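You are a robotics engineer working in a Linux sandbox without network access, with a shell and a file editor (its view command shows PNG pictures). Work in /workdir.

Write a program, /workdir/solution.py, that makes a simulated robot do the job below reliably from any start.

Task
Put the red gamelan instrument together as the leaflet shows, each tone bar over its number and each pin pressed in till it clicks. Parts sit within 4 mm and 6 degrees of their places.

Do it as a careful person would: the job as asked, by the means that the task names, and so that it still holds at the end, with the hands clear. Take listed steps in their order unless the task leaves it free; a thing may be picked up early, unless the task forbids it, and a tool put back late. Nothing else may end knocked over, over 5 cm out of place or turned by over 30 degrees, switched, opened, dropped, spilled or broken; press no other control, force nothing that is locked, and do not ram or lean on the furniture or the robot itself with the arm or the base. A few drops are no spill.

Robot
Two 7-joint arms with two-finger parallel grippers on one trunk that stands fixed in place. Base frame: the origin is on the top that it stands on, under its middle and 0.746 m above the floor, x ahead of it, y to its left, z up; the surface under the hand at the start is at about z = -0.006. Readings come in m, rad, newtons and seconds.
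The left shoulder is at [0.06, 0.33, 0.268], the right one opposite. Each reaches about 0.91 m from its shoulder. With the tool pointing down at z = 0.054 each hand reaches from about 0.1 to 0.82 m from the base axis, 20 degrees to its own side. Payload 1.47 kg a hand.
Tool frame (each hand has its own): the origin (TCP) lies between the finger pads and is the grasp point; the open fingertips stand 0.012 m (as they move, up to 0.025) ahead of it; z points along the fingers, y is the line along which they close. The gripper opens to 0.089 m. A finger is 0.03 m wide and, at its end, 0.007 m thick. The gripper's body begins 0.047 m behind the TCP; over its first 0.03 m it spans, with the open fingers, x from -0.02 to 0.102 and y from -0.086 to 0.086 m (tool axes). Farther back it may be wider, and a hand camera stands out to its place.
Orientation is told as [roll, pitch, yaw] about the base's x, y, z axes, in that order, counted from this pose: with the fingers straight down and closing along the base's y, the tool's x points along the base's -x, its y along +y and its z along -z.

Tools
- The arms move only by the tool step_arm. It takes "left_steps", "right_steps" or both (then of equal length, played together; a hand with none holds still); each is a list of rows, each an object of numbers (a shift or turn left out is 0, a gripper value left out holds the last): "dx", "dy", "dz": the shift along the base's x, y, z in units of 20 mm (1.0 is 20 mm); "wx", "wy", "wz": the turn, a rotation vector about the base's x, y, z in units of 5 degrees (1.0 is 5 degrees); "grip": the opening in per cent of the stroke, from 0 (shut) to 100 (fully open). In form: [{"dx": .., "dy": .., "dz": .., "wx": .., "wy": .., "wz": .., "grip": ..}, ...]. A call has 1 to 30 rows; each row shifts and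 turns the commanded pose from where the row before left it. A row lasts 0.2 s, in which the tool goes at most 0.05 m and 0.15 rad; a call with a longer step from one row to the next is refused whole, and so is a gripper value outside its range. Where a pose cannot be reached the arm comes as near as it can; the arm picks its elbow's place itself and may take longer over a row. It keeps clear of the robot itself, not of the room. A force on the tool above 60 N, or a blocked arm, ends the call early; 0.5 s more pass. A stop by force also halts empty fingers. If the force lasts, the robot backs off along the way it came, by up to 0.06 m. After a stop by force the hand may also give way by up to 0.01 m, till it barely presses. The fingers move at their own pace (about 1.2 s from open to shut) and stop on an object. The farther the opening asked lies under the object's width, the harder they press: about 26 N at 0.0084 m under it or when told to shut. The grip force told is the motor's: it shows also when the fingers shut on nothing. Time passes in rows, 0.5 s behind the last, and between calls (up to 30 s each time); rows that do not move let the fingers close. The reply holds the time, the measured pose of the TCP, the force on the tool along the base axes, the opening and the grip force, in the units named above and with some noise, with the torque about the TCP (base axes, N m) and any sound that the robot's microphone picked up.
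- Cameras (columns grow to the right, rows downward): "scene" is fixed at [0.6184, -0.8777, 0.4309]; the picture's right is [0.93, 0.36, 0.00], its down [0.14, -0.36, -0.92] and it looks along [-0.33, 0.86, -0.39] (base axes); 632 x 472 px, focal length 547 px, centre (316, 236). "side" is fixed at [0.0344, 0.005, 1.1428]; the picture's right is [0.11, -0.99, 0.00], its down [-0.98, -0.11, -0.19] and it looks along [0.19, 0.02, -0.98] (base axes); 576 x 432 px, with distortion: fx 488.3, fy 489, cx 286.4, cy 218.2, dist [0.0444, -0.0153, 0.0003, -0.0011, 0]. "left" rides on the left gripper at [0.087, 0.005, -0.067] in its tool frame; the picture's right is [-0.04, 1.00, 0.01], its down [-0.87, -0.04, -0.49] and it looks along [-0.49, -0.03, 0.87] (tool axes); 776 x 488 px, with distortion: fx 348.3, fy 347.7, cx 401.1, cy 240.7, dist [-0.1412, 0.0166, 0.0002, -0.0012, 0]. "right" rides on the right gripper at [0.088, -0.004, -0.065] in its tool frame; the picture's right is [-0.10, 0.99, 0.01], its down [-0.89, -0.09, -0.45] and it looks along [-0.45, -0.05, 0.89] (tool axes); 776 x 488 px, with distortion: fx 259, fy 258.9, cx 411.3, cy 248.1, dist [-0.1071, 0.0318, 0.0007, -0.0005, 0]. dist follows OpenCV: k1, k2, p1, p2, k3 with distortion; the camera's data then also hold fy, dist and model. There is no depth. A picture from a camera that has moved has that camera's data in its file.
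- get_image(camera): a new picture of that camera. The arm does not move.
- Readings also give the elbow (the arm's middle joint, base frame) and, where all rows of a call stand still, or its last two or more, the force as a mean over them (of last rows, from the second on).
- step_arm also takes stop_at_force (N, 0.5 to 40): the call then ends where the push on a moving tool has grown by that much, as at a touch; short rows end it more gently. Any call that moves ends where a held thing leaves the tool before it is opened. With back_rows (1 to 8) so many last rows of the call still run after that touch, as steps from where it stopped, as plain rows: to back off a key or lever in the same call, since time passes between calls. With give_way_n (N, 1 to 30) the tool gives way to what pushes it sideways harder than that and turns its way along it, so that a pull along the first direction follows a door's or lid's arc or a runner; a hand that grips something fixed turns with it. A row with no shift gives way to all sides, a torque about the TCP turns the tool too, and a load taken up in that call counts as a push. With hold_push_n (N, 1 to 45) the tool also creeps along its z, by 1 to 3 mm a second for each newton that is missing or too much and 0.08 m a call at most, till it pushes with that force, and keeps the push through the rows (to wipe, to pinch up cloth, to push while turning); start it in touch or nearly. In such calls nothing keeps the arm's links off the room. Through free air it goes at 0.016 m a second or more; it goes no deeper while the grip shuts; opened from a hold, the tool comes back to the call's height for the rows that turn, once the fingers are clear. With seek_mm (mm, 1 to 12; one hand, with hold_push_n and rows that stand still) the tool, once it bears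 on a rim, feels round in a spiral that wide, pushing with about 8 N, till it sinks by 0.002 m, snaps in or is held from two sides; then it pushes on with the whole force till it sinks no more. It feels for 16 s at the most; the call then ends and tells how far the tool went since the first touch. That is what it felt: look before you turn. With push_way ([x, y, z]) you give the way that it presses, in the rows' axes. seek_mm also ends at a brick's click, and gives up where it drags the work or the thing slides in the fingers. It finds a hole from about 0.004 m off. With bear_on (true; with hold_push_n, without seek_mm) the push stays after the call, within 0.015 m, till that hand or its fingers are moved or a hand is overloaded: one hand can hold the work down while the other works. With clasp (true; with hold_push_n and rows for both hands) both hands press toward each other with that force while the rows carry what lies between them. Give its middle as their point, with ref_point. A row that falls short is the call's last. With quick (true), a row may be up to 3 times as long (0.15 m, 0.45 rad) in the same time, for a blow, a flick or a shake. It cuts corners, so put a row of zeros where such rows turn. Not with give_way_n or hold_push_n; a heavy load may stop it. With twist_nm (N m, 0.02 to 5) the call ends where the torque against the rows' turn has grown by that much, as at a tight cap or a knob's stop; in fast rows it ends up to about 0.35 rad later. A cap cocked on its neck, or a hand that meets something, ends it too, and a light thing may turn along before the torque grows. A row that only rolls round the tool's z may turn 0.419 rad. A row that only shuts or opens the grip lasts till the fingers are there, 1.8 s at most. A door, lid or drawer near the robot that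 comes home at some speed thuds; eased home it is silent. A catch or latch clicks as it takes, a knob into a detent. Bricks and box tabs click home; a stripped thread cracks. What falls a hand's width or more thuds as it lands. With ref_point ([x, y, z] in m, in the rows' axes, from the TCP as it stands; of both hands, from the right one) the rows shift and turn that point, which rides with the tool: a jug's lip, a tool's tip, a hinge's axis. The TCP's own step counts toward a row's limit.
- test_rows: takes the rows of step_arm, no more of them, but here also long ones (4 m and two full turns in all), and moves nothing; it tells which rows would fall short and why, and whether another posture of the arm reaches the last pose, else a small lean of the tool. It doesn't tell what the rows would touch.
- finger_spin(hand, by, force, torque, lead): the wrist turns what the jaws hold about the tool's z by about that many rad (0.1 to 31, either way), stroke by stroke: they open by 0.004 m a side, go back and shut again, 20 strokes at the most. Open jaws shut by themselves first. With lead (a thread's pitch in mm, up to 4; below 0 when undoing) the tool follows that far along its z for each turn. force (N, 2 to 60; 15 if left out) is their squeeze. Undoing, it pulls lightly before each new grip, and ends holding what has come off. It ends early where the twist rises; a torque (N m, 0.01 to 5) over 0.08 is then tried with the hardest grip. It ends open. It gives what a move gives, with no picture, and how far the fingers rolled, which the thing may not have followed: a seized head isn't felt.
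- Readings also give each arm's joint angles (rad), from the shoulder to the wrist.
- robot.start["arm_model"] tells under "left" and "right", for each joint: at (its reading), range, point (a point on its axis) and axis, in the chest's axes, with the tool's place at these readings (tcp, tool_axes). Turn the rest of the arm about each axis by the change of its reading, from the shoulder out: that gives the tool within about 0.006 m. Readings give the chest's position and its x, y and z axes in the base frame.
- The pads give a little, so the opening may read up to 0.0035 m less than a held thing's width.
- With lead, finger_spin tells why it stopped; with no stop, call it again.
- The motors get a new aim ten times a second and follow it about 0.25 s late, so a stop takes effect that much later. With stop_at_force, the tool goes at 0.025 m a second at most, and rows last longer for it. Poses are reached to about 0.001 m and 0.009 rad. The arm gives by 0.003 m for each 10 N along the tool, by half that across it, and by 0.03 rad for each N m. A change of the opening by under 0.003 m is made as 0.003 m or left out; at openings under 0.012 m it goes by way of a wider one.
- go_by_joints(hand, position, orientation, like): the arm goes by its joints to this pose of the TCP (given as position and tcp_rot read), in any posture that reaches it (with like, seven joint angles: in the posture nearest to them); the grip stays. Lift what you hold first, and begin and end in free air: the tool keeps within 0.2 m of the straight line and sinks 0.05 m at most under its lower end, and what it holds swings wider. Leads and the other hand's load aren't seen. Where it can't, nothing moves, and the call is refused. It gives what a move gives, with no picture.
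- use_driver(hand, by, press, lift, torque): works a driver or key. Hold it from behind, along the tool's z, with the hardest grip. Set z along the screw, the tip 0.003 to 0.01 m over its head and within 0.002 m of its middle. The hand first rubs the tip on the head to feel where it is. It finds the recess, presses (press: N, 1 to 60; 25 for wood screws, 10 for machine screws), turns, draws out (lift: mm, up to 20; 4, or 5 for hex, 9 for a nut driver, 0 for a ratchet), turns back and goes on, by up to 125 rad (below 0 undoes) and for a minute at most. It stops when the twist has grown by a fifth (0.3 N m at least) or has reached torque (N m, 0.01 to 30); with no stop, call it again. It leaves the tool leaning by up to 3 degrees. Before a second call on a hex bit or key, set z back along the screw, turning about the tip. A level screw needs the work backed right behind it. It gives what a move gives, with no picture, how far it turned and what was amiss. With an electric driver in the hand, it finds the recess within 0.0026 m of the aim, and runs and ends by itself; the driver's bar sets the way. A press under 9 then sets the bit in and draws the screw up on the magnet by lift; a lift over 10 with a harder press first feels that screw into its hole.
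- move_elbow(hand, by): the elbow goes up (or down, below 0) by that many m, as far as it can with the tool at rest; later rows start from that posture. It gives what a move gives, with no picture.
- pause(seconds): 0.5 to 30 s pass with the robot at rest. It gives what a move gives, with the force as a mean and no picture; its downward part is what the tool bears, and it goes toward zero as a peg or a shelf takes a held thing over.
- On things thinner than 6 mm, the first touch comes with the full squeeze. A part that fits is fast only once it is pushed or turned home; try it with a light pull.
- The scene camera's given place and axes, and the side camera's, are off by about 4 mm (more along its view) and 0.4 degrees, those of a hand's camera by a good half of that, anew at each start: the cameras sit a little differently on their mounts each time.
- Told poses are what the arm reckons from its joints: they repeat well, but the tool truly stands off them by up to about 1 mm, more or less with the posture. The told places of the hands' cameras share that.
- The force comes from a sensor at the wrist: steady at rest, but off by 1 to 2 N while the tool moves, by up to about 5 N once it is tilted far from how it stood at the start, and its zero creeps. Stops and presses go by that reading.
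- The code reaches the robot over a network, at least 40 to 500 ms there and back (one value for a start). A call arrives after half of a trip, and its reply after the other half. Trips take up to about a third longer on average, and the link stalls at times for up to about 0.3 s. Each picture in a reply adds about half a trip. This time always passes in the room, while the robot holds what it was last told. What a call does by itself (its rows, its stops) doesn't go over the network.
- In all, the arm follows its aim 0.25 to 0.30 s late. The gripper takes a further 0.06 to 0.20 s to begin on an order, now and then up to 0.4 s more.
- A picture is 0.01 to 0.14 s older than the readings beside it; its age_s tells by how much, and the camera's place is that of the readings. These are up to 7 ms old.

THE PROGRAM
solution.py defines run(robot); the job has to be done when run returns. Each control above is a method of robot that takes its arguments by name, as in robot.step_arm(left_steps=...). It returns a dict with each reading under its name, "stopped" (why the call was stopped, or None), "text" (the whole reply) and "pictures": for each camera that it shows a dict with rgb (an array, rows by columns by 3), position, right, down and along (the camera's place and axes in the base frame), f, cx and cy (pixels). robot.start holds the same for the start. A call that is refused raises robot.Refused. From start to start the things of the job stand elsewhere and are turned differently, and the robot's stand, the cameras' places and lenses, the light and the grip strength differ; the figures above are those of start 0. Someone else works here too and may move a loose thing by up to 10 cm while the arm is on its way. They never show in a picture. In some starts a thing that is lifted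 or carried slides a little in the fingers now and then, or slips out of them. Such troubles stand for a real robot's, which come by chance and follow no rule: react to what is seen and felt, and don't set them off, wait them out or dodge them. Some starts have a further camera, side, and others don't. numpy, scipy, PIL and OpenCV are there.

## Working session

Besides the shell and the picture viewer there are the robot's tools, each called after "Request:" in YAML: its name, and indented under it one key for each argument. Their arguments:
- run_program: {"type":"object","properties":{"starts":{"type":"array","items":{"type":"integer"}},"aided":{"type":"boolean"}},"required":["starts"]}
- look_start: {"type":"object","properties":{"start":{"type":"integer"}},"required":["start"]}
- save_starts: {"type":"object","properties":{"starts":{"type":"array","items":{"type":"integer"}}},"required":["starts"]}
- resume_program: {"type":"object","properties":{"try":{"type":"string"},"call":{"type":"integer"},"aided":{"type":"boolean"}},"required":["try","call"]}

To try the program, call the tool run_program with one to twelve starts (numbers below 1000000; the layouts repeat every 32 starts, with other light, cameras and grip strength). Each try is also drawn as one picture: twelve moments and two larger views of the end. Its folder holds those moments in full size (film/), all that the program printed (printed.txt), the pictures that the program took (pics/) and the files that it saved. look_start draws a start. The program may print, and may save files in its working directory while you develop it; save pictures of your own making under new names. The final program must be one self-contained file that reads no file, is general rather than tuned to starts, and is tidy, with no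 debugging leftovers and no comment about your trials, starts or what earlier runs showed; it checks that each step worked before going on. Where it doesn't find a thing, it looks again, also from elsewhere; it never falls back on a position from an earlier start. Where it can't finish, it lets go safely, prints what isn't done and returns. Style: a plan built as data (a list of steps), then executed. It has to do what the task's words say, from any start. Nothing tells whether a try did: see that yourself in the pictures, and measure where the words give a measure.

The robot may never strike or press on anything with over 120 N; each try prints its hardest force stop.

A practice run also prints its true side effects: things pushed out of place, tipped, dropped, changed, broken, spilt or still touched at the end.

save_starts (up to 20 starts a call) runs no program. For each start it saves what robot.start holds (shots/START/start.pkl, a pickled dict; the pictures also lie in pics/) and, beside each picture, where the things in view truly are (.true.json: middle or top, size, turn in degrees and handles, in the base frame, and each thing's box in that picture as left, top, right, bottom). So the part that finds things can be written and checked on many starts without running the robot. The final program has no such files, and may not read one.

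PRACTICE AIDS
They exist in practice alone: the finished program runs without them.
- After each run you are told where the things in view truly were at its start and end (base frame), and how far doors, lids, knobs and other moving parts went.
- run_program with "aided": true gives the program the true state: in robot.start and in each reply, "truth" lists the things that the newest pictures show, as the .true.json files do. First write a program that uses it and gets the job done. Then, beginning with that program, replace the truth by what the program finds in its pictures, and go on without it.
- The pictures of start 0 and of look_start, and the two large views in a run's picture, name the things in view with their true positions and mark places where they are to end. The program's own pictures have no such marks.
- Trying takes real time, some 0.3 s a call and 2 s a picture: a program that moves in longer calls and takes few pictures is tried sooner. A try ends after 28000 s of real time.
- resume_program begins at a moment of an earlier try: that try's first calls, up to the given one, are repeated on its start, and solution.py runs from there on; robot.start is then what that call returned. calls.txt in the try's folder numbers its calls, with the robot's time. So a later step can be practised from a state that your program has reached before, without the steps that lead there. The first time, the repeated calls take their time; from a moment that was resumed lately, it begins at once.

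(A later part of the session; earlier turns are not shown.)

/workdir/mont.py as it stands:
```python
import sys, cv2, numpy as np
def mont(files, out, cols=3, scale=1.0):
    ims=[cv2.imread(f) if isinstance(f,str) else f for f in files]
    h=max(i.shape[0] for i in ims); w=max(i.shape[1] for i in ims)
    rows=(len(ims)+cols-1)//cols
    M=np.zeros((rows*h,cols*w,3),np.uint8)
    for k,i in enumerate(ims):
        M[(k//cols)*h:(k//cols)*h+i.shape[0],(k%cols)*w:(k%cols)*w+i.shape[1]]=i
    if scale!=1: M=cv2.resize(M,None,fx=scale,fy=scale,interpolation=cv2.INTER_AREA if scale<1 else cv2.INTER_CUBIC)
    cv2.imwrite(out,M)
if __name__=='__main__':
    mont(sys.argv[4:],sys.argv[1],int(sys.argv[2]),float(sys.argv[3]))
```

View /workdir/v/a.png

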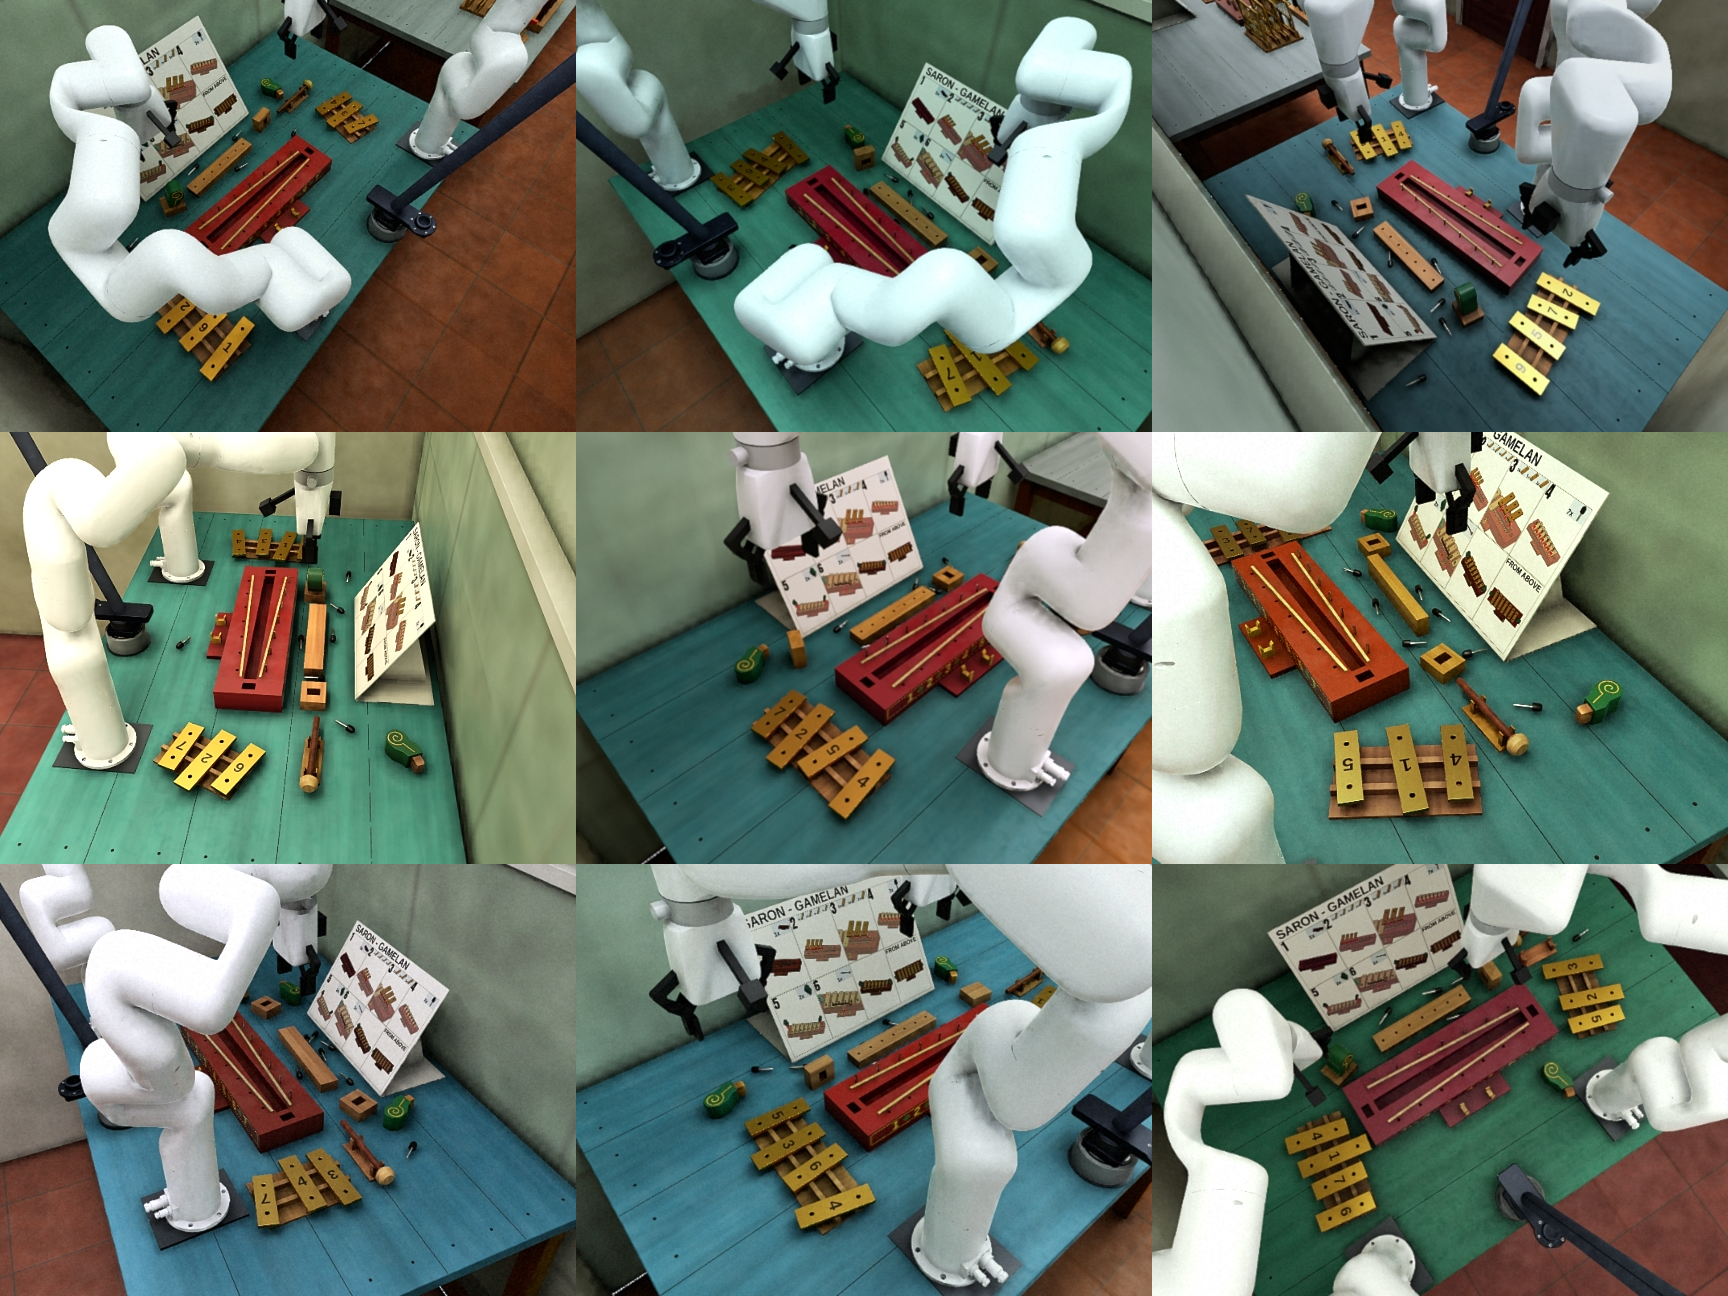

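View /workdir/v/b.png

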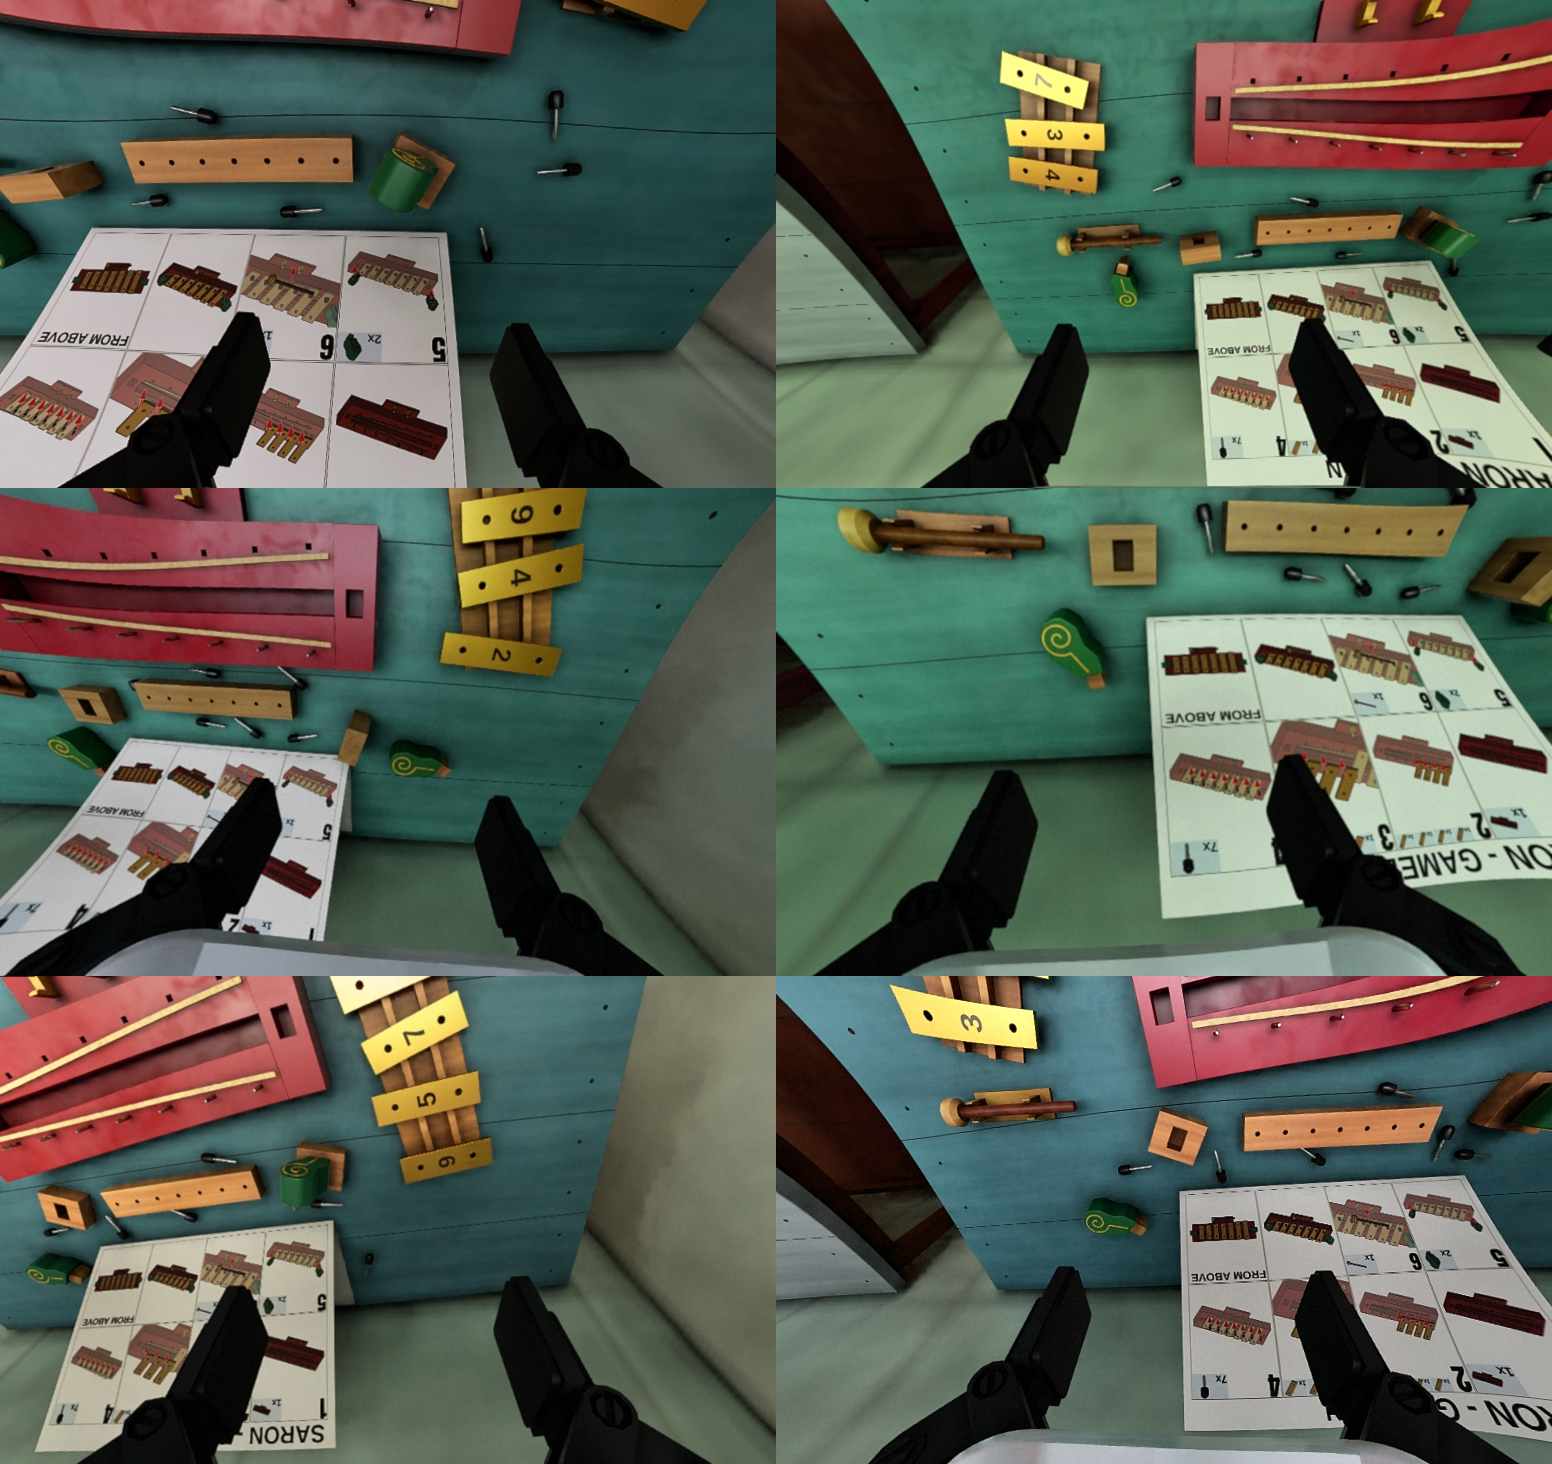

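Request:
save_starts:
  starts: [16,17,18,19,20,21,22,23,24,25,26,27,28,29,30,31]

```text
shots/16: start.pkl, pics/000_scene.true.json, pics/000_right.true.json, pics/000_left.true.json, pics/000_side.true.json
shots/17: start.pkl, pics/000_scene.true.json, pics/000_right.true.json, pics/000_left.true.json, pics/000_side.true.json
shots/18: start.pkl, pics/000_scene.true.json, pics/000_right.true.json, pics/000_left.true.json, pics/000_side.true.json
shots/19: start.pkl, pics/000_scene.true.json, pics/000_right.true.json, pics/000_left.true.json, pics/000_side.true.json
shots/20: start.pkl, pics/000_scene.true.json, pics/000_right.true.json, pics/000_left.true.json, pics/000_side.true.json
shots/21: start.pkl, pics/000_scene.true.json, pics/000_right.true.json, pics/000_left.true.json, pics/000_side.true.json
shots/22: start.pkl, pics/000_scene.true.json, pics/000_right.true.json, pics/000_left.true.json, pics/000_side.true.json
shots/23: start.pkl, pics/000_scene.true.json, pics/000_right.true.json, pics/000_left.true.json, pics/000_side.true.json
shots/24: start.pkl, pics/000_scene.true.json, pics/000_right.true.json, pics/000_left.true.json, pics/000_side.true.json
shots/25: start.pkl, pics/000_scene.true.json, pics/000_right.true.json, pics/000_left.true.json, pics/000_side.true.json
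shots/26: start.pkl, pics/000_scene.true.json, pics/000_right.true.json, pics/000_left.true.json, pics/000_side.true.json
shots/27: start.pkl, pics/000_scene.true.json, pics/000_right.true.json, pics/000_left.true.json, pics/000_side.true.json
shots/28: start.pkl, pics/000_scene.true.json, pics/000_right.true.json, pics/000_left.true.json, pics/000_side.true.json
shots/29: start.pkl, pics/000_scene.true.json, pics/000_right.true.json, pics/000_left.true.json, pics/000_side.true.json
shots/30: start.pkl, pics/000_scene.true.json, pics/000_right.true.json, pics/000_left.true.json, pics/000_side.true.json
shots/31: start.pkl, pics/000_scene.true.json, pics/000_right.true.json, pics/000_left.true.json, pics/000_side.true.json
```

```bash
cd /workdir; cat > solution.py <<'E'
import numpy as np, json, pickle
from scipy.spatial.transform import Rotation as Rot
R0=np.diag([-1.,1,-1])
def run(robot):
    st={'r':robot.start}
    print(dir(robot))
    print(json.dumps(robot.start.get('truth')))
    def pose(h):
        r=st['r']; return np.array(r[h+'_position']), Rot.from_euler('xyz',r[h+'_tcp_rot']).as_matrix()@R0
    def go(h,p,e,grip=None):
        p0,Ra=pose(h); Rb=Rot.from_euler('xyz',e,degrees=True).as_matrix()@R0
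        w=Rot.from_matrix(Rb@Ra.T).as_rotvec(); d=np.array(p)-p0
        n=int(max(np.linalg.norm(d)/0.045,np.linalg.norm(w)/0.14))+1
        rows=[dict(zip(['dx','dy','dz','wx','wy','wz'],[*(d/n/0.02),*(np.degrees(w)/n/5)])) for _ in range(n)]
        if grip is not None: rows[0]['grip']=grip
        t=robot.test_rows(**{h+'_steps':rows}); print('TEST',t)
        r=robot.step_arm(**{h+'_steps':rows}); st['r']=r
        print(r['text'], r.keys(), list(r['pictures']))
    def pic(h):
        r=robot.get_image(camera=h); print(r.keys(), r['text'])
    go('left',[0.33,0.35,0.3],[0,0,0])
    go('right',[0.5,0.0,0.26],[0,-20,0]); pic('right')
    go('right',[0.55,0.0,0.30],[0,-45,0]); pic('right')
    go('right',[0.55,0.12,0.30],[0,-45,0]); pic('right')
    go('right',[0.53,0.12,0.2],[0,-25,0]); pic('right')
    go('right',[0.53,0.0,0.2],[0,-25,0]); pic('right')
    go('right',[0.34,-0.12,0.13],[0,0,0]); pic('right')
    go('right',[0.25,-0.0,0.13],[0,0,0]); pic('right')
    go('right',[0.22,-0.1,0.13],[0,-15,0]); pic('right')
    go('right',[0.3,-0.1,0.13],[0,15,0],0); pic('right')
    go('right',[0.3,-0.1,0.33],[0,25,0],20); pic('right')
    go('right',[0.45,-0.35,0.12],[0,0,0],100); pic('right')
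    go('left',[0.5,0.33,0.1],[0,0,0]); pic('left')
    go('left',[0.498,0.433,0.04],[0,0,0],30); pic('left')
    pic('scene');pic('side')
E
```

```text
(no output)
```

Request:
run_program:
  starts: [0]
  aided: true

```text
start 0: the program ran to its end; ended at 32 s after 43 calls; force stops 0; side effects: none; picture: runs/003_start0/film.png
truly, at the start (base frame, m): saron trough middle [0.297, 0.015, 0.035], turned -89.0 degrees; tone bar middle [0.277, -0.403, 0.019], turned 180.0 degrees; tone bar middle [0.152, 0.414, 0.017], turned 179.0 degrees; tone bar middle [0.334, -0.412, 0.019], turned 1.0 degrees; tone bar middle [0.304, 0.417, 0.017], turned 0.0 degrees; tone bar middle [0.233, 0.411, 0.017], turned -12.0 degrees; tone bar middle [0.375, 0.445, 0.017], turned -3.0 degrees; tone bar middle [0.21, -0.392, 0.019], turned 176.0 degrees; end scroll middle [0.512, 0.3, 0.015], turned -77.0 degrees; end scroll middle [0.474, -0.193, 0.051], turned 112.0 degrees; wooden mallet middle [0.437, -0.363, 0.024], turned -108.0 degrees; bar pin middle [0.595, 0.387, 0.002], turned -128.0 degrees; bar pin middle [0.168, 0.026, 0.002], turned -86.0 degrees; bar pin middle [0.498, 0.433, 0.002], turned 137.0 degrees; bar pin middle [0.5, -0.058, 0.002], turned -115.0 degrees; bar pin middle [0.416, 0.051, 0.002], turned -159.0 degrees
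truly, at the end (base frame, m): saron trough middle [0.297, 0.015, 0.035], turned -89.0 degrees; tone bar middle [0.277, -0.403, 0.019], turned 180.0 degrees; tone bar middle [0.152, 0.414, 0.017], turned 179.0 degrees; tone bar middle [0.334, -0.412, 0.019], turned 1.0 degrees; tone bar middle [0.304, 0.417, 0.017], turned 0.0 degrees; tone bar middle [0.233, 0.411, 0.017], turned -12.0 degrees; tone bar middle [0.375, 0.445, 0.017], turned -3.0 degrees; tone bar middle [0.21, -0.392, 0.019], turned 176.0 degrees; end scroll middle [0.512, 0.3, 0.015], turned -77.0 degrees; end scroll middle [0.474, -0.193, 0.051], turned 112.0 degrees; wooden mallet middle [0.437, -0.363, 0.024], turned -108.0 degrees; bar pin middle [0.595, 0.387, 0.002], turned -128.0 degrees; bar pin middle [0.168, 0.026, 0.002], turned -86.0 degrees; bar pin middle [0.498, 0.433, 0.002], turned 137.0 degrees; bar pin middle [0.5, -0.058, 0.002], turned -115.0 degrees; bar pin middle [0.416, 0.051, 0.002], turned -159.0 degrees
, 'foot_top_z': [-0.006, 0.036]}, {'name': 'end scroll', 'centre': [0.474, -0.193, 0.051], 'size': [0.058, 0.042, 0.1], 'yaw': 112.0, 'tilt': 0, 'foot_top_z': [0.001, 0.101]}, {'name': 'wooden mallet', 'centre': [0.437, -0.363, 0.024], 'size': [0.191, 0.037, 0.037], 'yaw': -108.0, 'tilt': 0, 'foot_top_z': [0.006, 0.043]}, {'name': 'bar pin', 'centre': [0.595, 0.387, 0.002], 'size': [0.016, 0.016, 0.053], 'yaw': -128.0, 'tilt': 90, 'foot_top_z': [-0.008, 0.011]}, {'name': 'bar pin', 'centre': [0.168, 0.026, 0.002], 'size': [0.016, 0.016, 0.053], 'yaw': -86.0, 'tilt': 90, 'foot_top_z': [-0.006, 0.01]}, {'name': 'bar pin', 'centre': [0.498, 0.433, 0.002], 'size': [0.016, 0.016, 0.053], 'yaw': 137.0, 'tilt': 90, 'foot_top_z': [-0.006, 0.01]}, {'name': 'bar pin', 'centre': [0.5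, -0.058, 0.002], 'size': [0.016, 0.016, 0.053], 'yaw': -115.0, 'tilt': 90, 'foot_top_z': [-0.006, 0.01]}, {'name': 'bar pin', 'centre': [0.416, 0.051, 0.002], 'size': [0.016, 0.016, 0.053], 'yaw': -159.0, 'tilt': 90, 'foot_top_z': [-0.009, 0.013]}], 'pictures': {}}
time: 31.1
left_position: [0.4977, 0.4338, 0.0401]
left_tcp_rot: [0.0, -0.006, -0.004]
left_contact_force: [-0.1, -0.4, 0.0]
left_moment: [0.06, -0.03, 0.0]
left_gripper_width: 0.0273
left_gripper_force: 0.1
left_joint angles: [1.81, -0.579, -2.046, 2.272, -0.796, 0.747, -2.815]
left_elbow: [0.1481, 0.4941, 0.5]
right_position: [0.4514, -0.3495, 0.1202]
right_tcp_rot: [-0.002, 0.0, 0.002]
right_contact_force: [-0.3, 0.2, 0.3]
right_moment: [-0.03, -0.04, 0.0]
right_gripper_width: 0.0887
right_gripper_force: 0.0
right_joint angles: [0.859, -0.148, -0.908, 2.48, -0.171, 0.759, -3.061]
right_elbow: [0.0841, -0.366, 0.5631]
left joints allow a turn about the tool's z of: [0.349, -6.283]
chest position: [0.0001, -0.0001, 0.2681]
chest axes: [[1.0, 0.0, 0.0], [0.0, 1.0, 0.0], [0.0, 0.0, 1.0]] dict_keys(['stopped', 'text', 'time', 'left_position', 'left_tcp_rot', 'left_contact_force', 'left_moment', 'left_gripper_width', 'left_gripper_force', 'left_joint angles', 'left_elbow', 'right_position', 'right_tcp_rot', 'right_contact_force', 'right_moment', 'right_gripper_width', 'right_gripper_force', 'right_joint angles', 'right_elbow', "left joints allow a turn about the tool's z of", 'chest position', 'chest axes', 'truth', 'pictures']) []
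dict_keys(['stopped', 'text', 'taken', 'truth', 'pictures']) taken
dict_keys(['stopped', 'text', 'taken', 'truth', 'pictures']) taken
dict_keys(['stopped', 'text', 'taken', 'truth', 'pictures']) taken
```

```bash
cd /workdir; R=runs/003_start0; ls $R $R/pics $R/film; head -c 1500 $R/printed.txt; echo; grep TEST $R/printed.txt | cut -c1-400 | head -5; cat $R/calls.txt | head -12 | cut -c1-200
```

```text
runs/003_start0:
calls.txt
film
film.png
pics
printed.txt
solution.py

runs/003_start0/film:
00_0s.png
01_5s.png
02_5s.png
03_11s.png
04_17s.png
05_17s.png
06_23s.png
07_23s.png
08_29s.png
09_32s.png
10_32s.png
11_32s.png

runs/003_start0/pics:
000_left.json
000_left.png
000_right.json
000_right.png
000_scene.json
000_scene.png
000_side.json
000_side.png
005_right.json
005_right.png
009_right.json
009_right.png
012_right.json
012_right.png
015_right.json
015_right.png
019_right.json
019_right.png
022_right.json
022_right.png
026_right.json
026_right.png
029_right.json
029_right.png
032_right.json
032_right.png
036_right.json
036_right.png
039_right.json
039_right.png
043_left.json
043_left.png
046_left.json
046_left.png
047_scene.json
047_scene.png
048_side.json
048_side.png
['Refused', '__class__', '__copy__', '__deepcopy__', '__delattr__', '__dict__', '__dir__', '__doc__', '__eq__', '__firstlineno__', '__format__', '__ge__', '__getattr__', '__getattribute__', '__getstate__', '__gt__', '__hash__', '__init__', '__init_subclass__', '__le__', '__lt__', '__module__', '__ne__', '__new__', '__reduce__', '__reduce_ex__', '__repr__', '__setattr__', '__sizeof__', '__static_attributes__', '__str__', '__subclasshook__', '__weakref__', '_answer', '_n', 'start']
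[{"name": "saron trough", "centre": [0.297, 0.015, 0.035], "size": [0.519, 0.212, 0.083], "yaw": -89.0, "tilt": 0, "foot_top_z": [-0.006, 0.077]}, {"name": "tone bar", "centre": [0.277, -0.403, 0.019], "size": [0.04, 0.17, 0.008], "yaw": 180.0, "tilt": 0, "foot_top_z": [0.015, 0.023]}, {"name": "tone bar", "centre": [0.152, 0.414, 0.017], "size": [0.04, 0.162, 0.008], "yaw": 179.0, "tilt": 0, "foot_top_z": [0.012, 0.021]}, {"name": "tone bar", "centre": [0.334, -0.412, 0.019], "size": [0.04, 0.155, 0.008], "yaw": 1.0, "tilt": 0, "foot_top_z": [0.015, 0.023]}, {"name": "tone bar", "centre": [0.304, 0.417, 0.017], "size": [0.04, 0.147, 0.008], "yaw": 0.0, "tilt": 0, "foot_top_z": [0.012, 0.021]}, {"name": "tone bar", "centre": [0.233, 0.411, 0.017], "size": [0.04, 0.14, 0.008], "yaw": -12.0, "tilt": 0, "foot_top_z": [0.012, 0.021]}, {"name": "tone bar", "centre": [0.375, 0.445, 0.017], "size": [0.04, 0.132, 0.008], "yaw": -3.0, "tilt": 0, "foot_top_z": [0.012, 0.021]}, {"name": "tone bar", "centre": [0
TEST {'stopped': None, 'text': 'every row is in reach', 'every row is in reach': '', 'truth': [{'name': 'saron trough', 'centre': [0.297, 0.015, 0.035], 'size': [0.519, 0.212, 0.083], 'yaw': -89.0, 'tilt': 0, 'foot_top_z': [-0.006, 0.077]}, {'name': 'tone bar', 'centre': [0.277, -0.403, 0.019], 'size': [0.04, 0.17, 0.008], 'yaw': 180.0, 'tilt': 0, 'foot_top_z': [0.015, 0.023]}, {'name': 'tone bar'
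TEST {'stopped': None, 'text': 'every row is in reach', 'every row is in reach': '', 'truth': [{'name': 'saron trough', 'centre': [0.297, 0.015, 0.035], 'size': [0.519, 0.212, 0.083], 'yaw': -89.0, 'tilt': 0, 'foot_top_z': [-0.006, 0.077]}, {'name': 'tone bar', 'centre': [0.277, -0.403, 0.019], 'size': [0.04, 0.17, 0.008], 'yaw': 180.0, 'tilt': 0, 'foot_top_z': [0.015, 0.023]}, {'name': 'tone bar'
TEST {'stopped': None, 'text': 'every row is in reach', 'every row is in reach': '', 'truth': [{'name': 'saron trough', 'centre': [0.297, 0.015, 0.035], 'size': [0.519, 0.212, 0.083], 'yaw': -89.0, 'tilt': 0, 'foot_top_z': [-0.006, 0.077]}, {'name': 'tone bar', 'centre': [0.277, -0.403, 0.019], 'size': [0.04, 0.17, 0.008], 'yaw': 180.0, 'tilt': 0, 'foot_top_z': [0.015, 0.023]}, {'name': 'tone bar'
TEST {'stopped': None, 'text': 'every row is in reach', 'every row is in reach': '', 'truth': [{'name': 'saron trough', 'centre': [0.297, 0.015, 0.035], 'size': [0.519, 0.212, 0.083], 'yaw': -89.0, 'tilt': 0, 'foot_top_z': [-0.006, 0.077]}, {'name': 'tone bar', 'centre': [0.277, -0.403, 0.019], 'size': [0.04, 0.17, 0.008], 'yaw': 180.0, 'tilt': 0, 'foot_top_z': [0.015, 0.023]}, {'name': 'tone bar'
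TEST {'stopped': None, 'text': 'every row is in reach', 'every row is in reach': '', 'truth': [{'name': 'saron trough', 'centre': [0.297, 0.015, 0.035], 'size': [0.519, 0.212, 0.083], 'yaw': -89.0, 'tilt': 0, 'foot_top_z': [-0.006, 0.077]}, {'name': 'tone bar', 'centre': [0.277, -0.403, 0.019], 'size': [0.04, 0.17, 0.008], 'yaw': 180.0, 'tilt': 0, 'foot_top_z': [0.015, 0.023]}, {'name': 'tone bar'
1 0.1 s test_rows
2 1.7 s step_arm
3 1.9 s test_rows
4 3.2 s step_arm
5 3.3 s get_image
6 3.6 s test_rows
7 5.1 s step_arm
8 5.3 s get_image
9 5.5 s test_rows
10 6.9 s step_arm
11 7.0 s get_image
12 7.2 s test_rows
```

View /workdir/runs/003_start0/film.png

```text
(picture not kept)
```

```bash
cd /workdir; python3 - <<'E'
import cv2
from mont import mont
R='runs/003_start0/pics/'
mont([cv2.rotate(cv2.imread(R+f'{n:03d}_right.png'),cv2.ROTATE_180) for n in (9,12,15,19)],'v/a.png',2,1.25)
mont([cv2.rotate(cv2.imread(R+f),cv2.ROTATE_180) for f in ('022_right.png','026_right.png','029_right.png','032_right.png','043_left.png','046_left.png')],'v/b.png',2,1.0)
E
```

```text
(no output)
```

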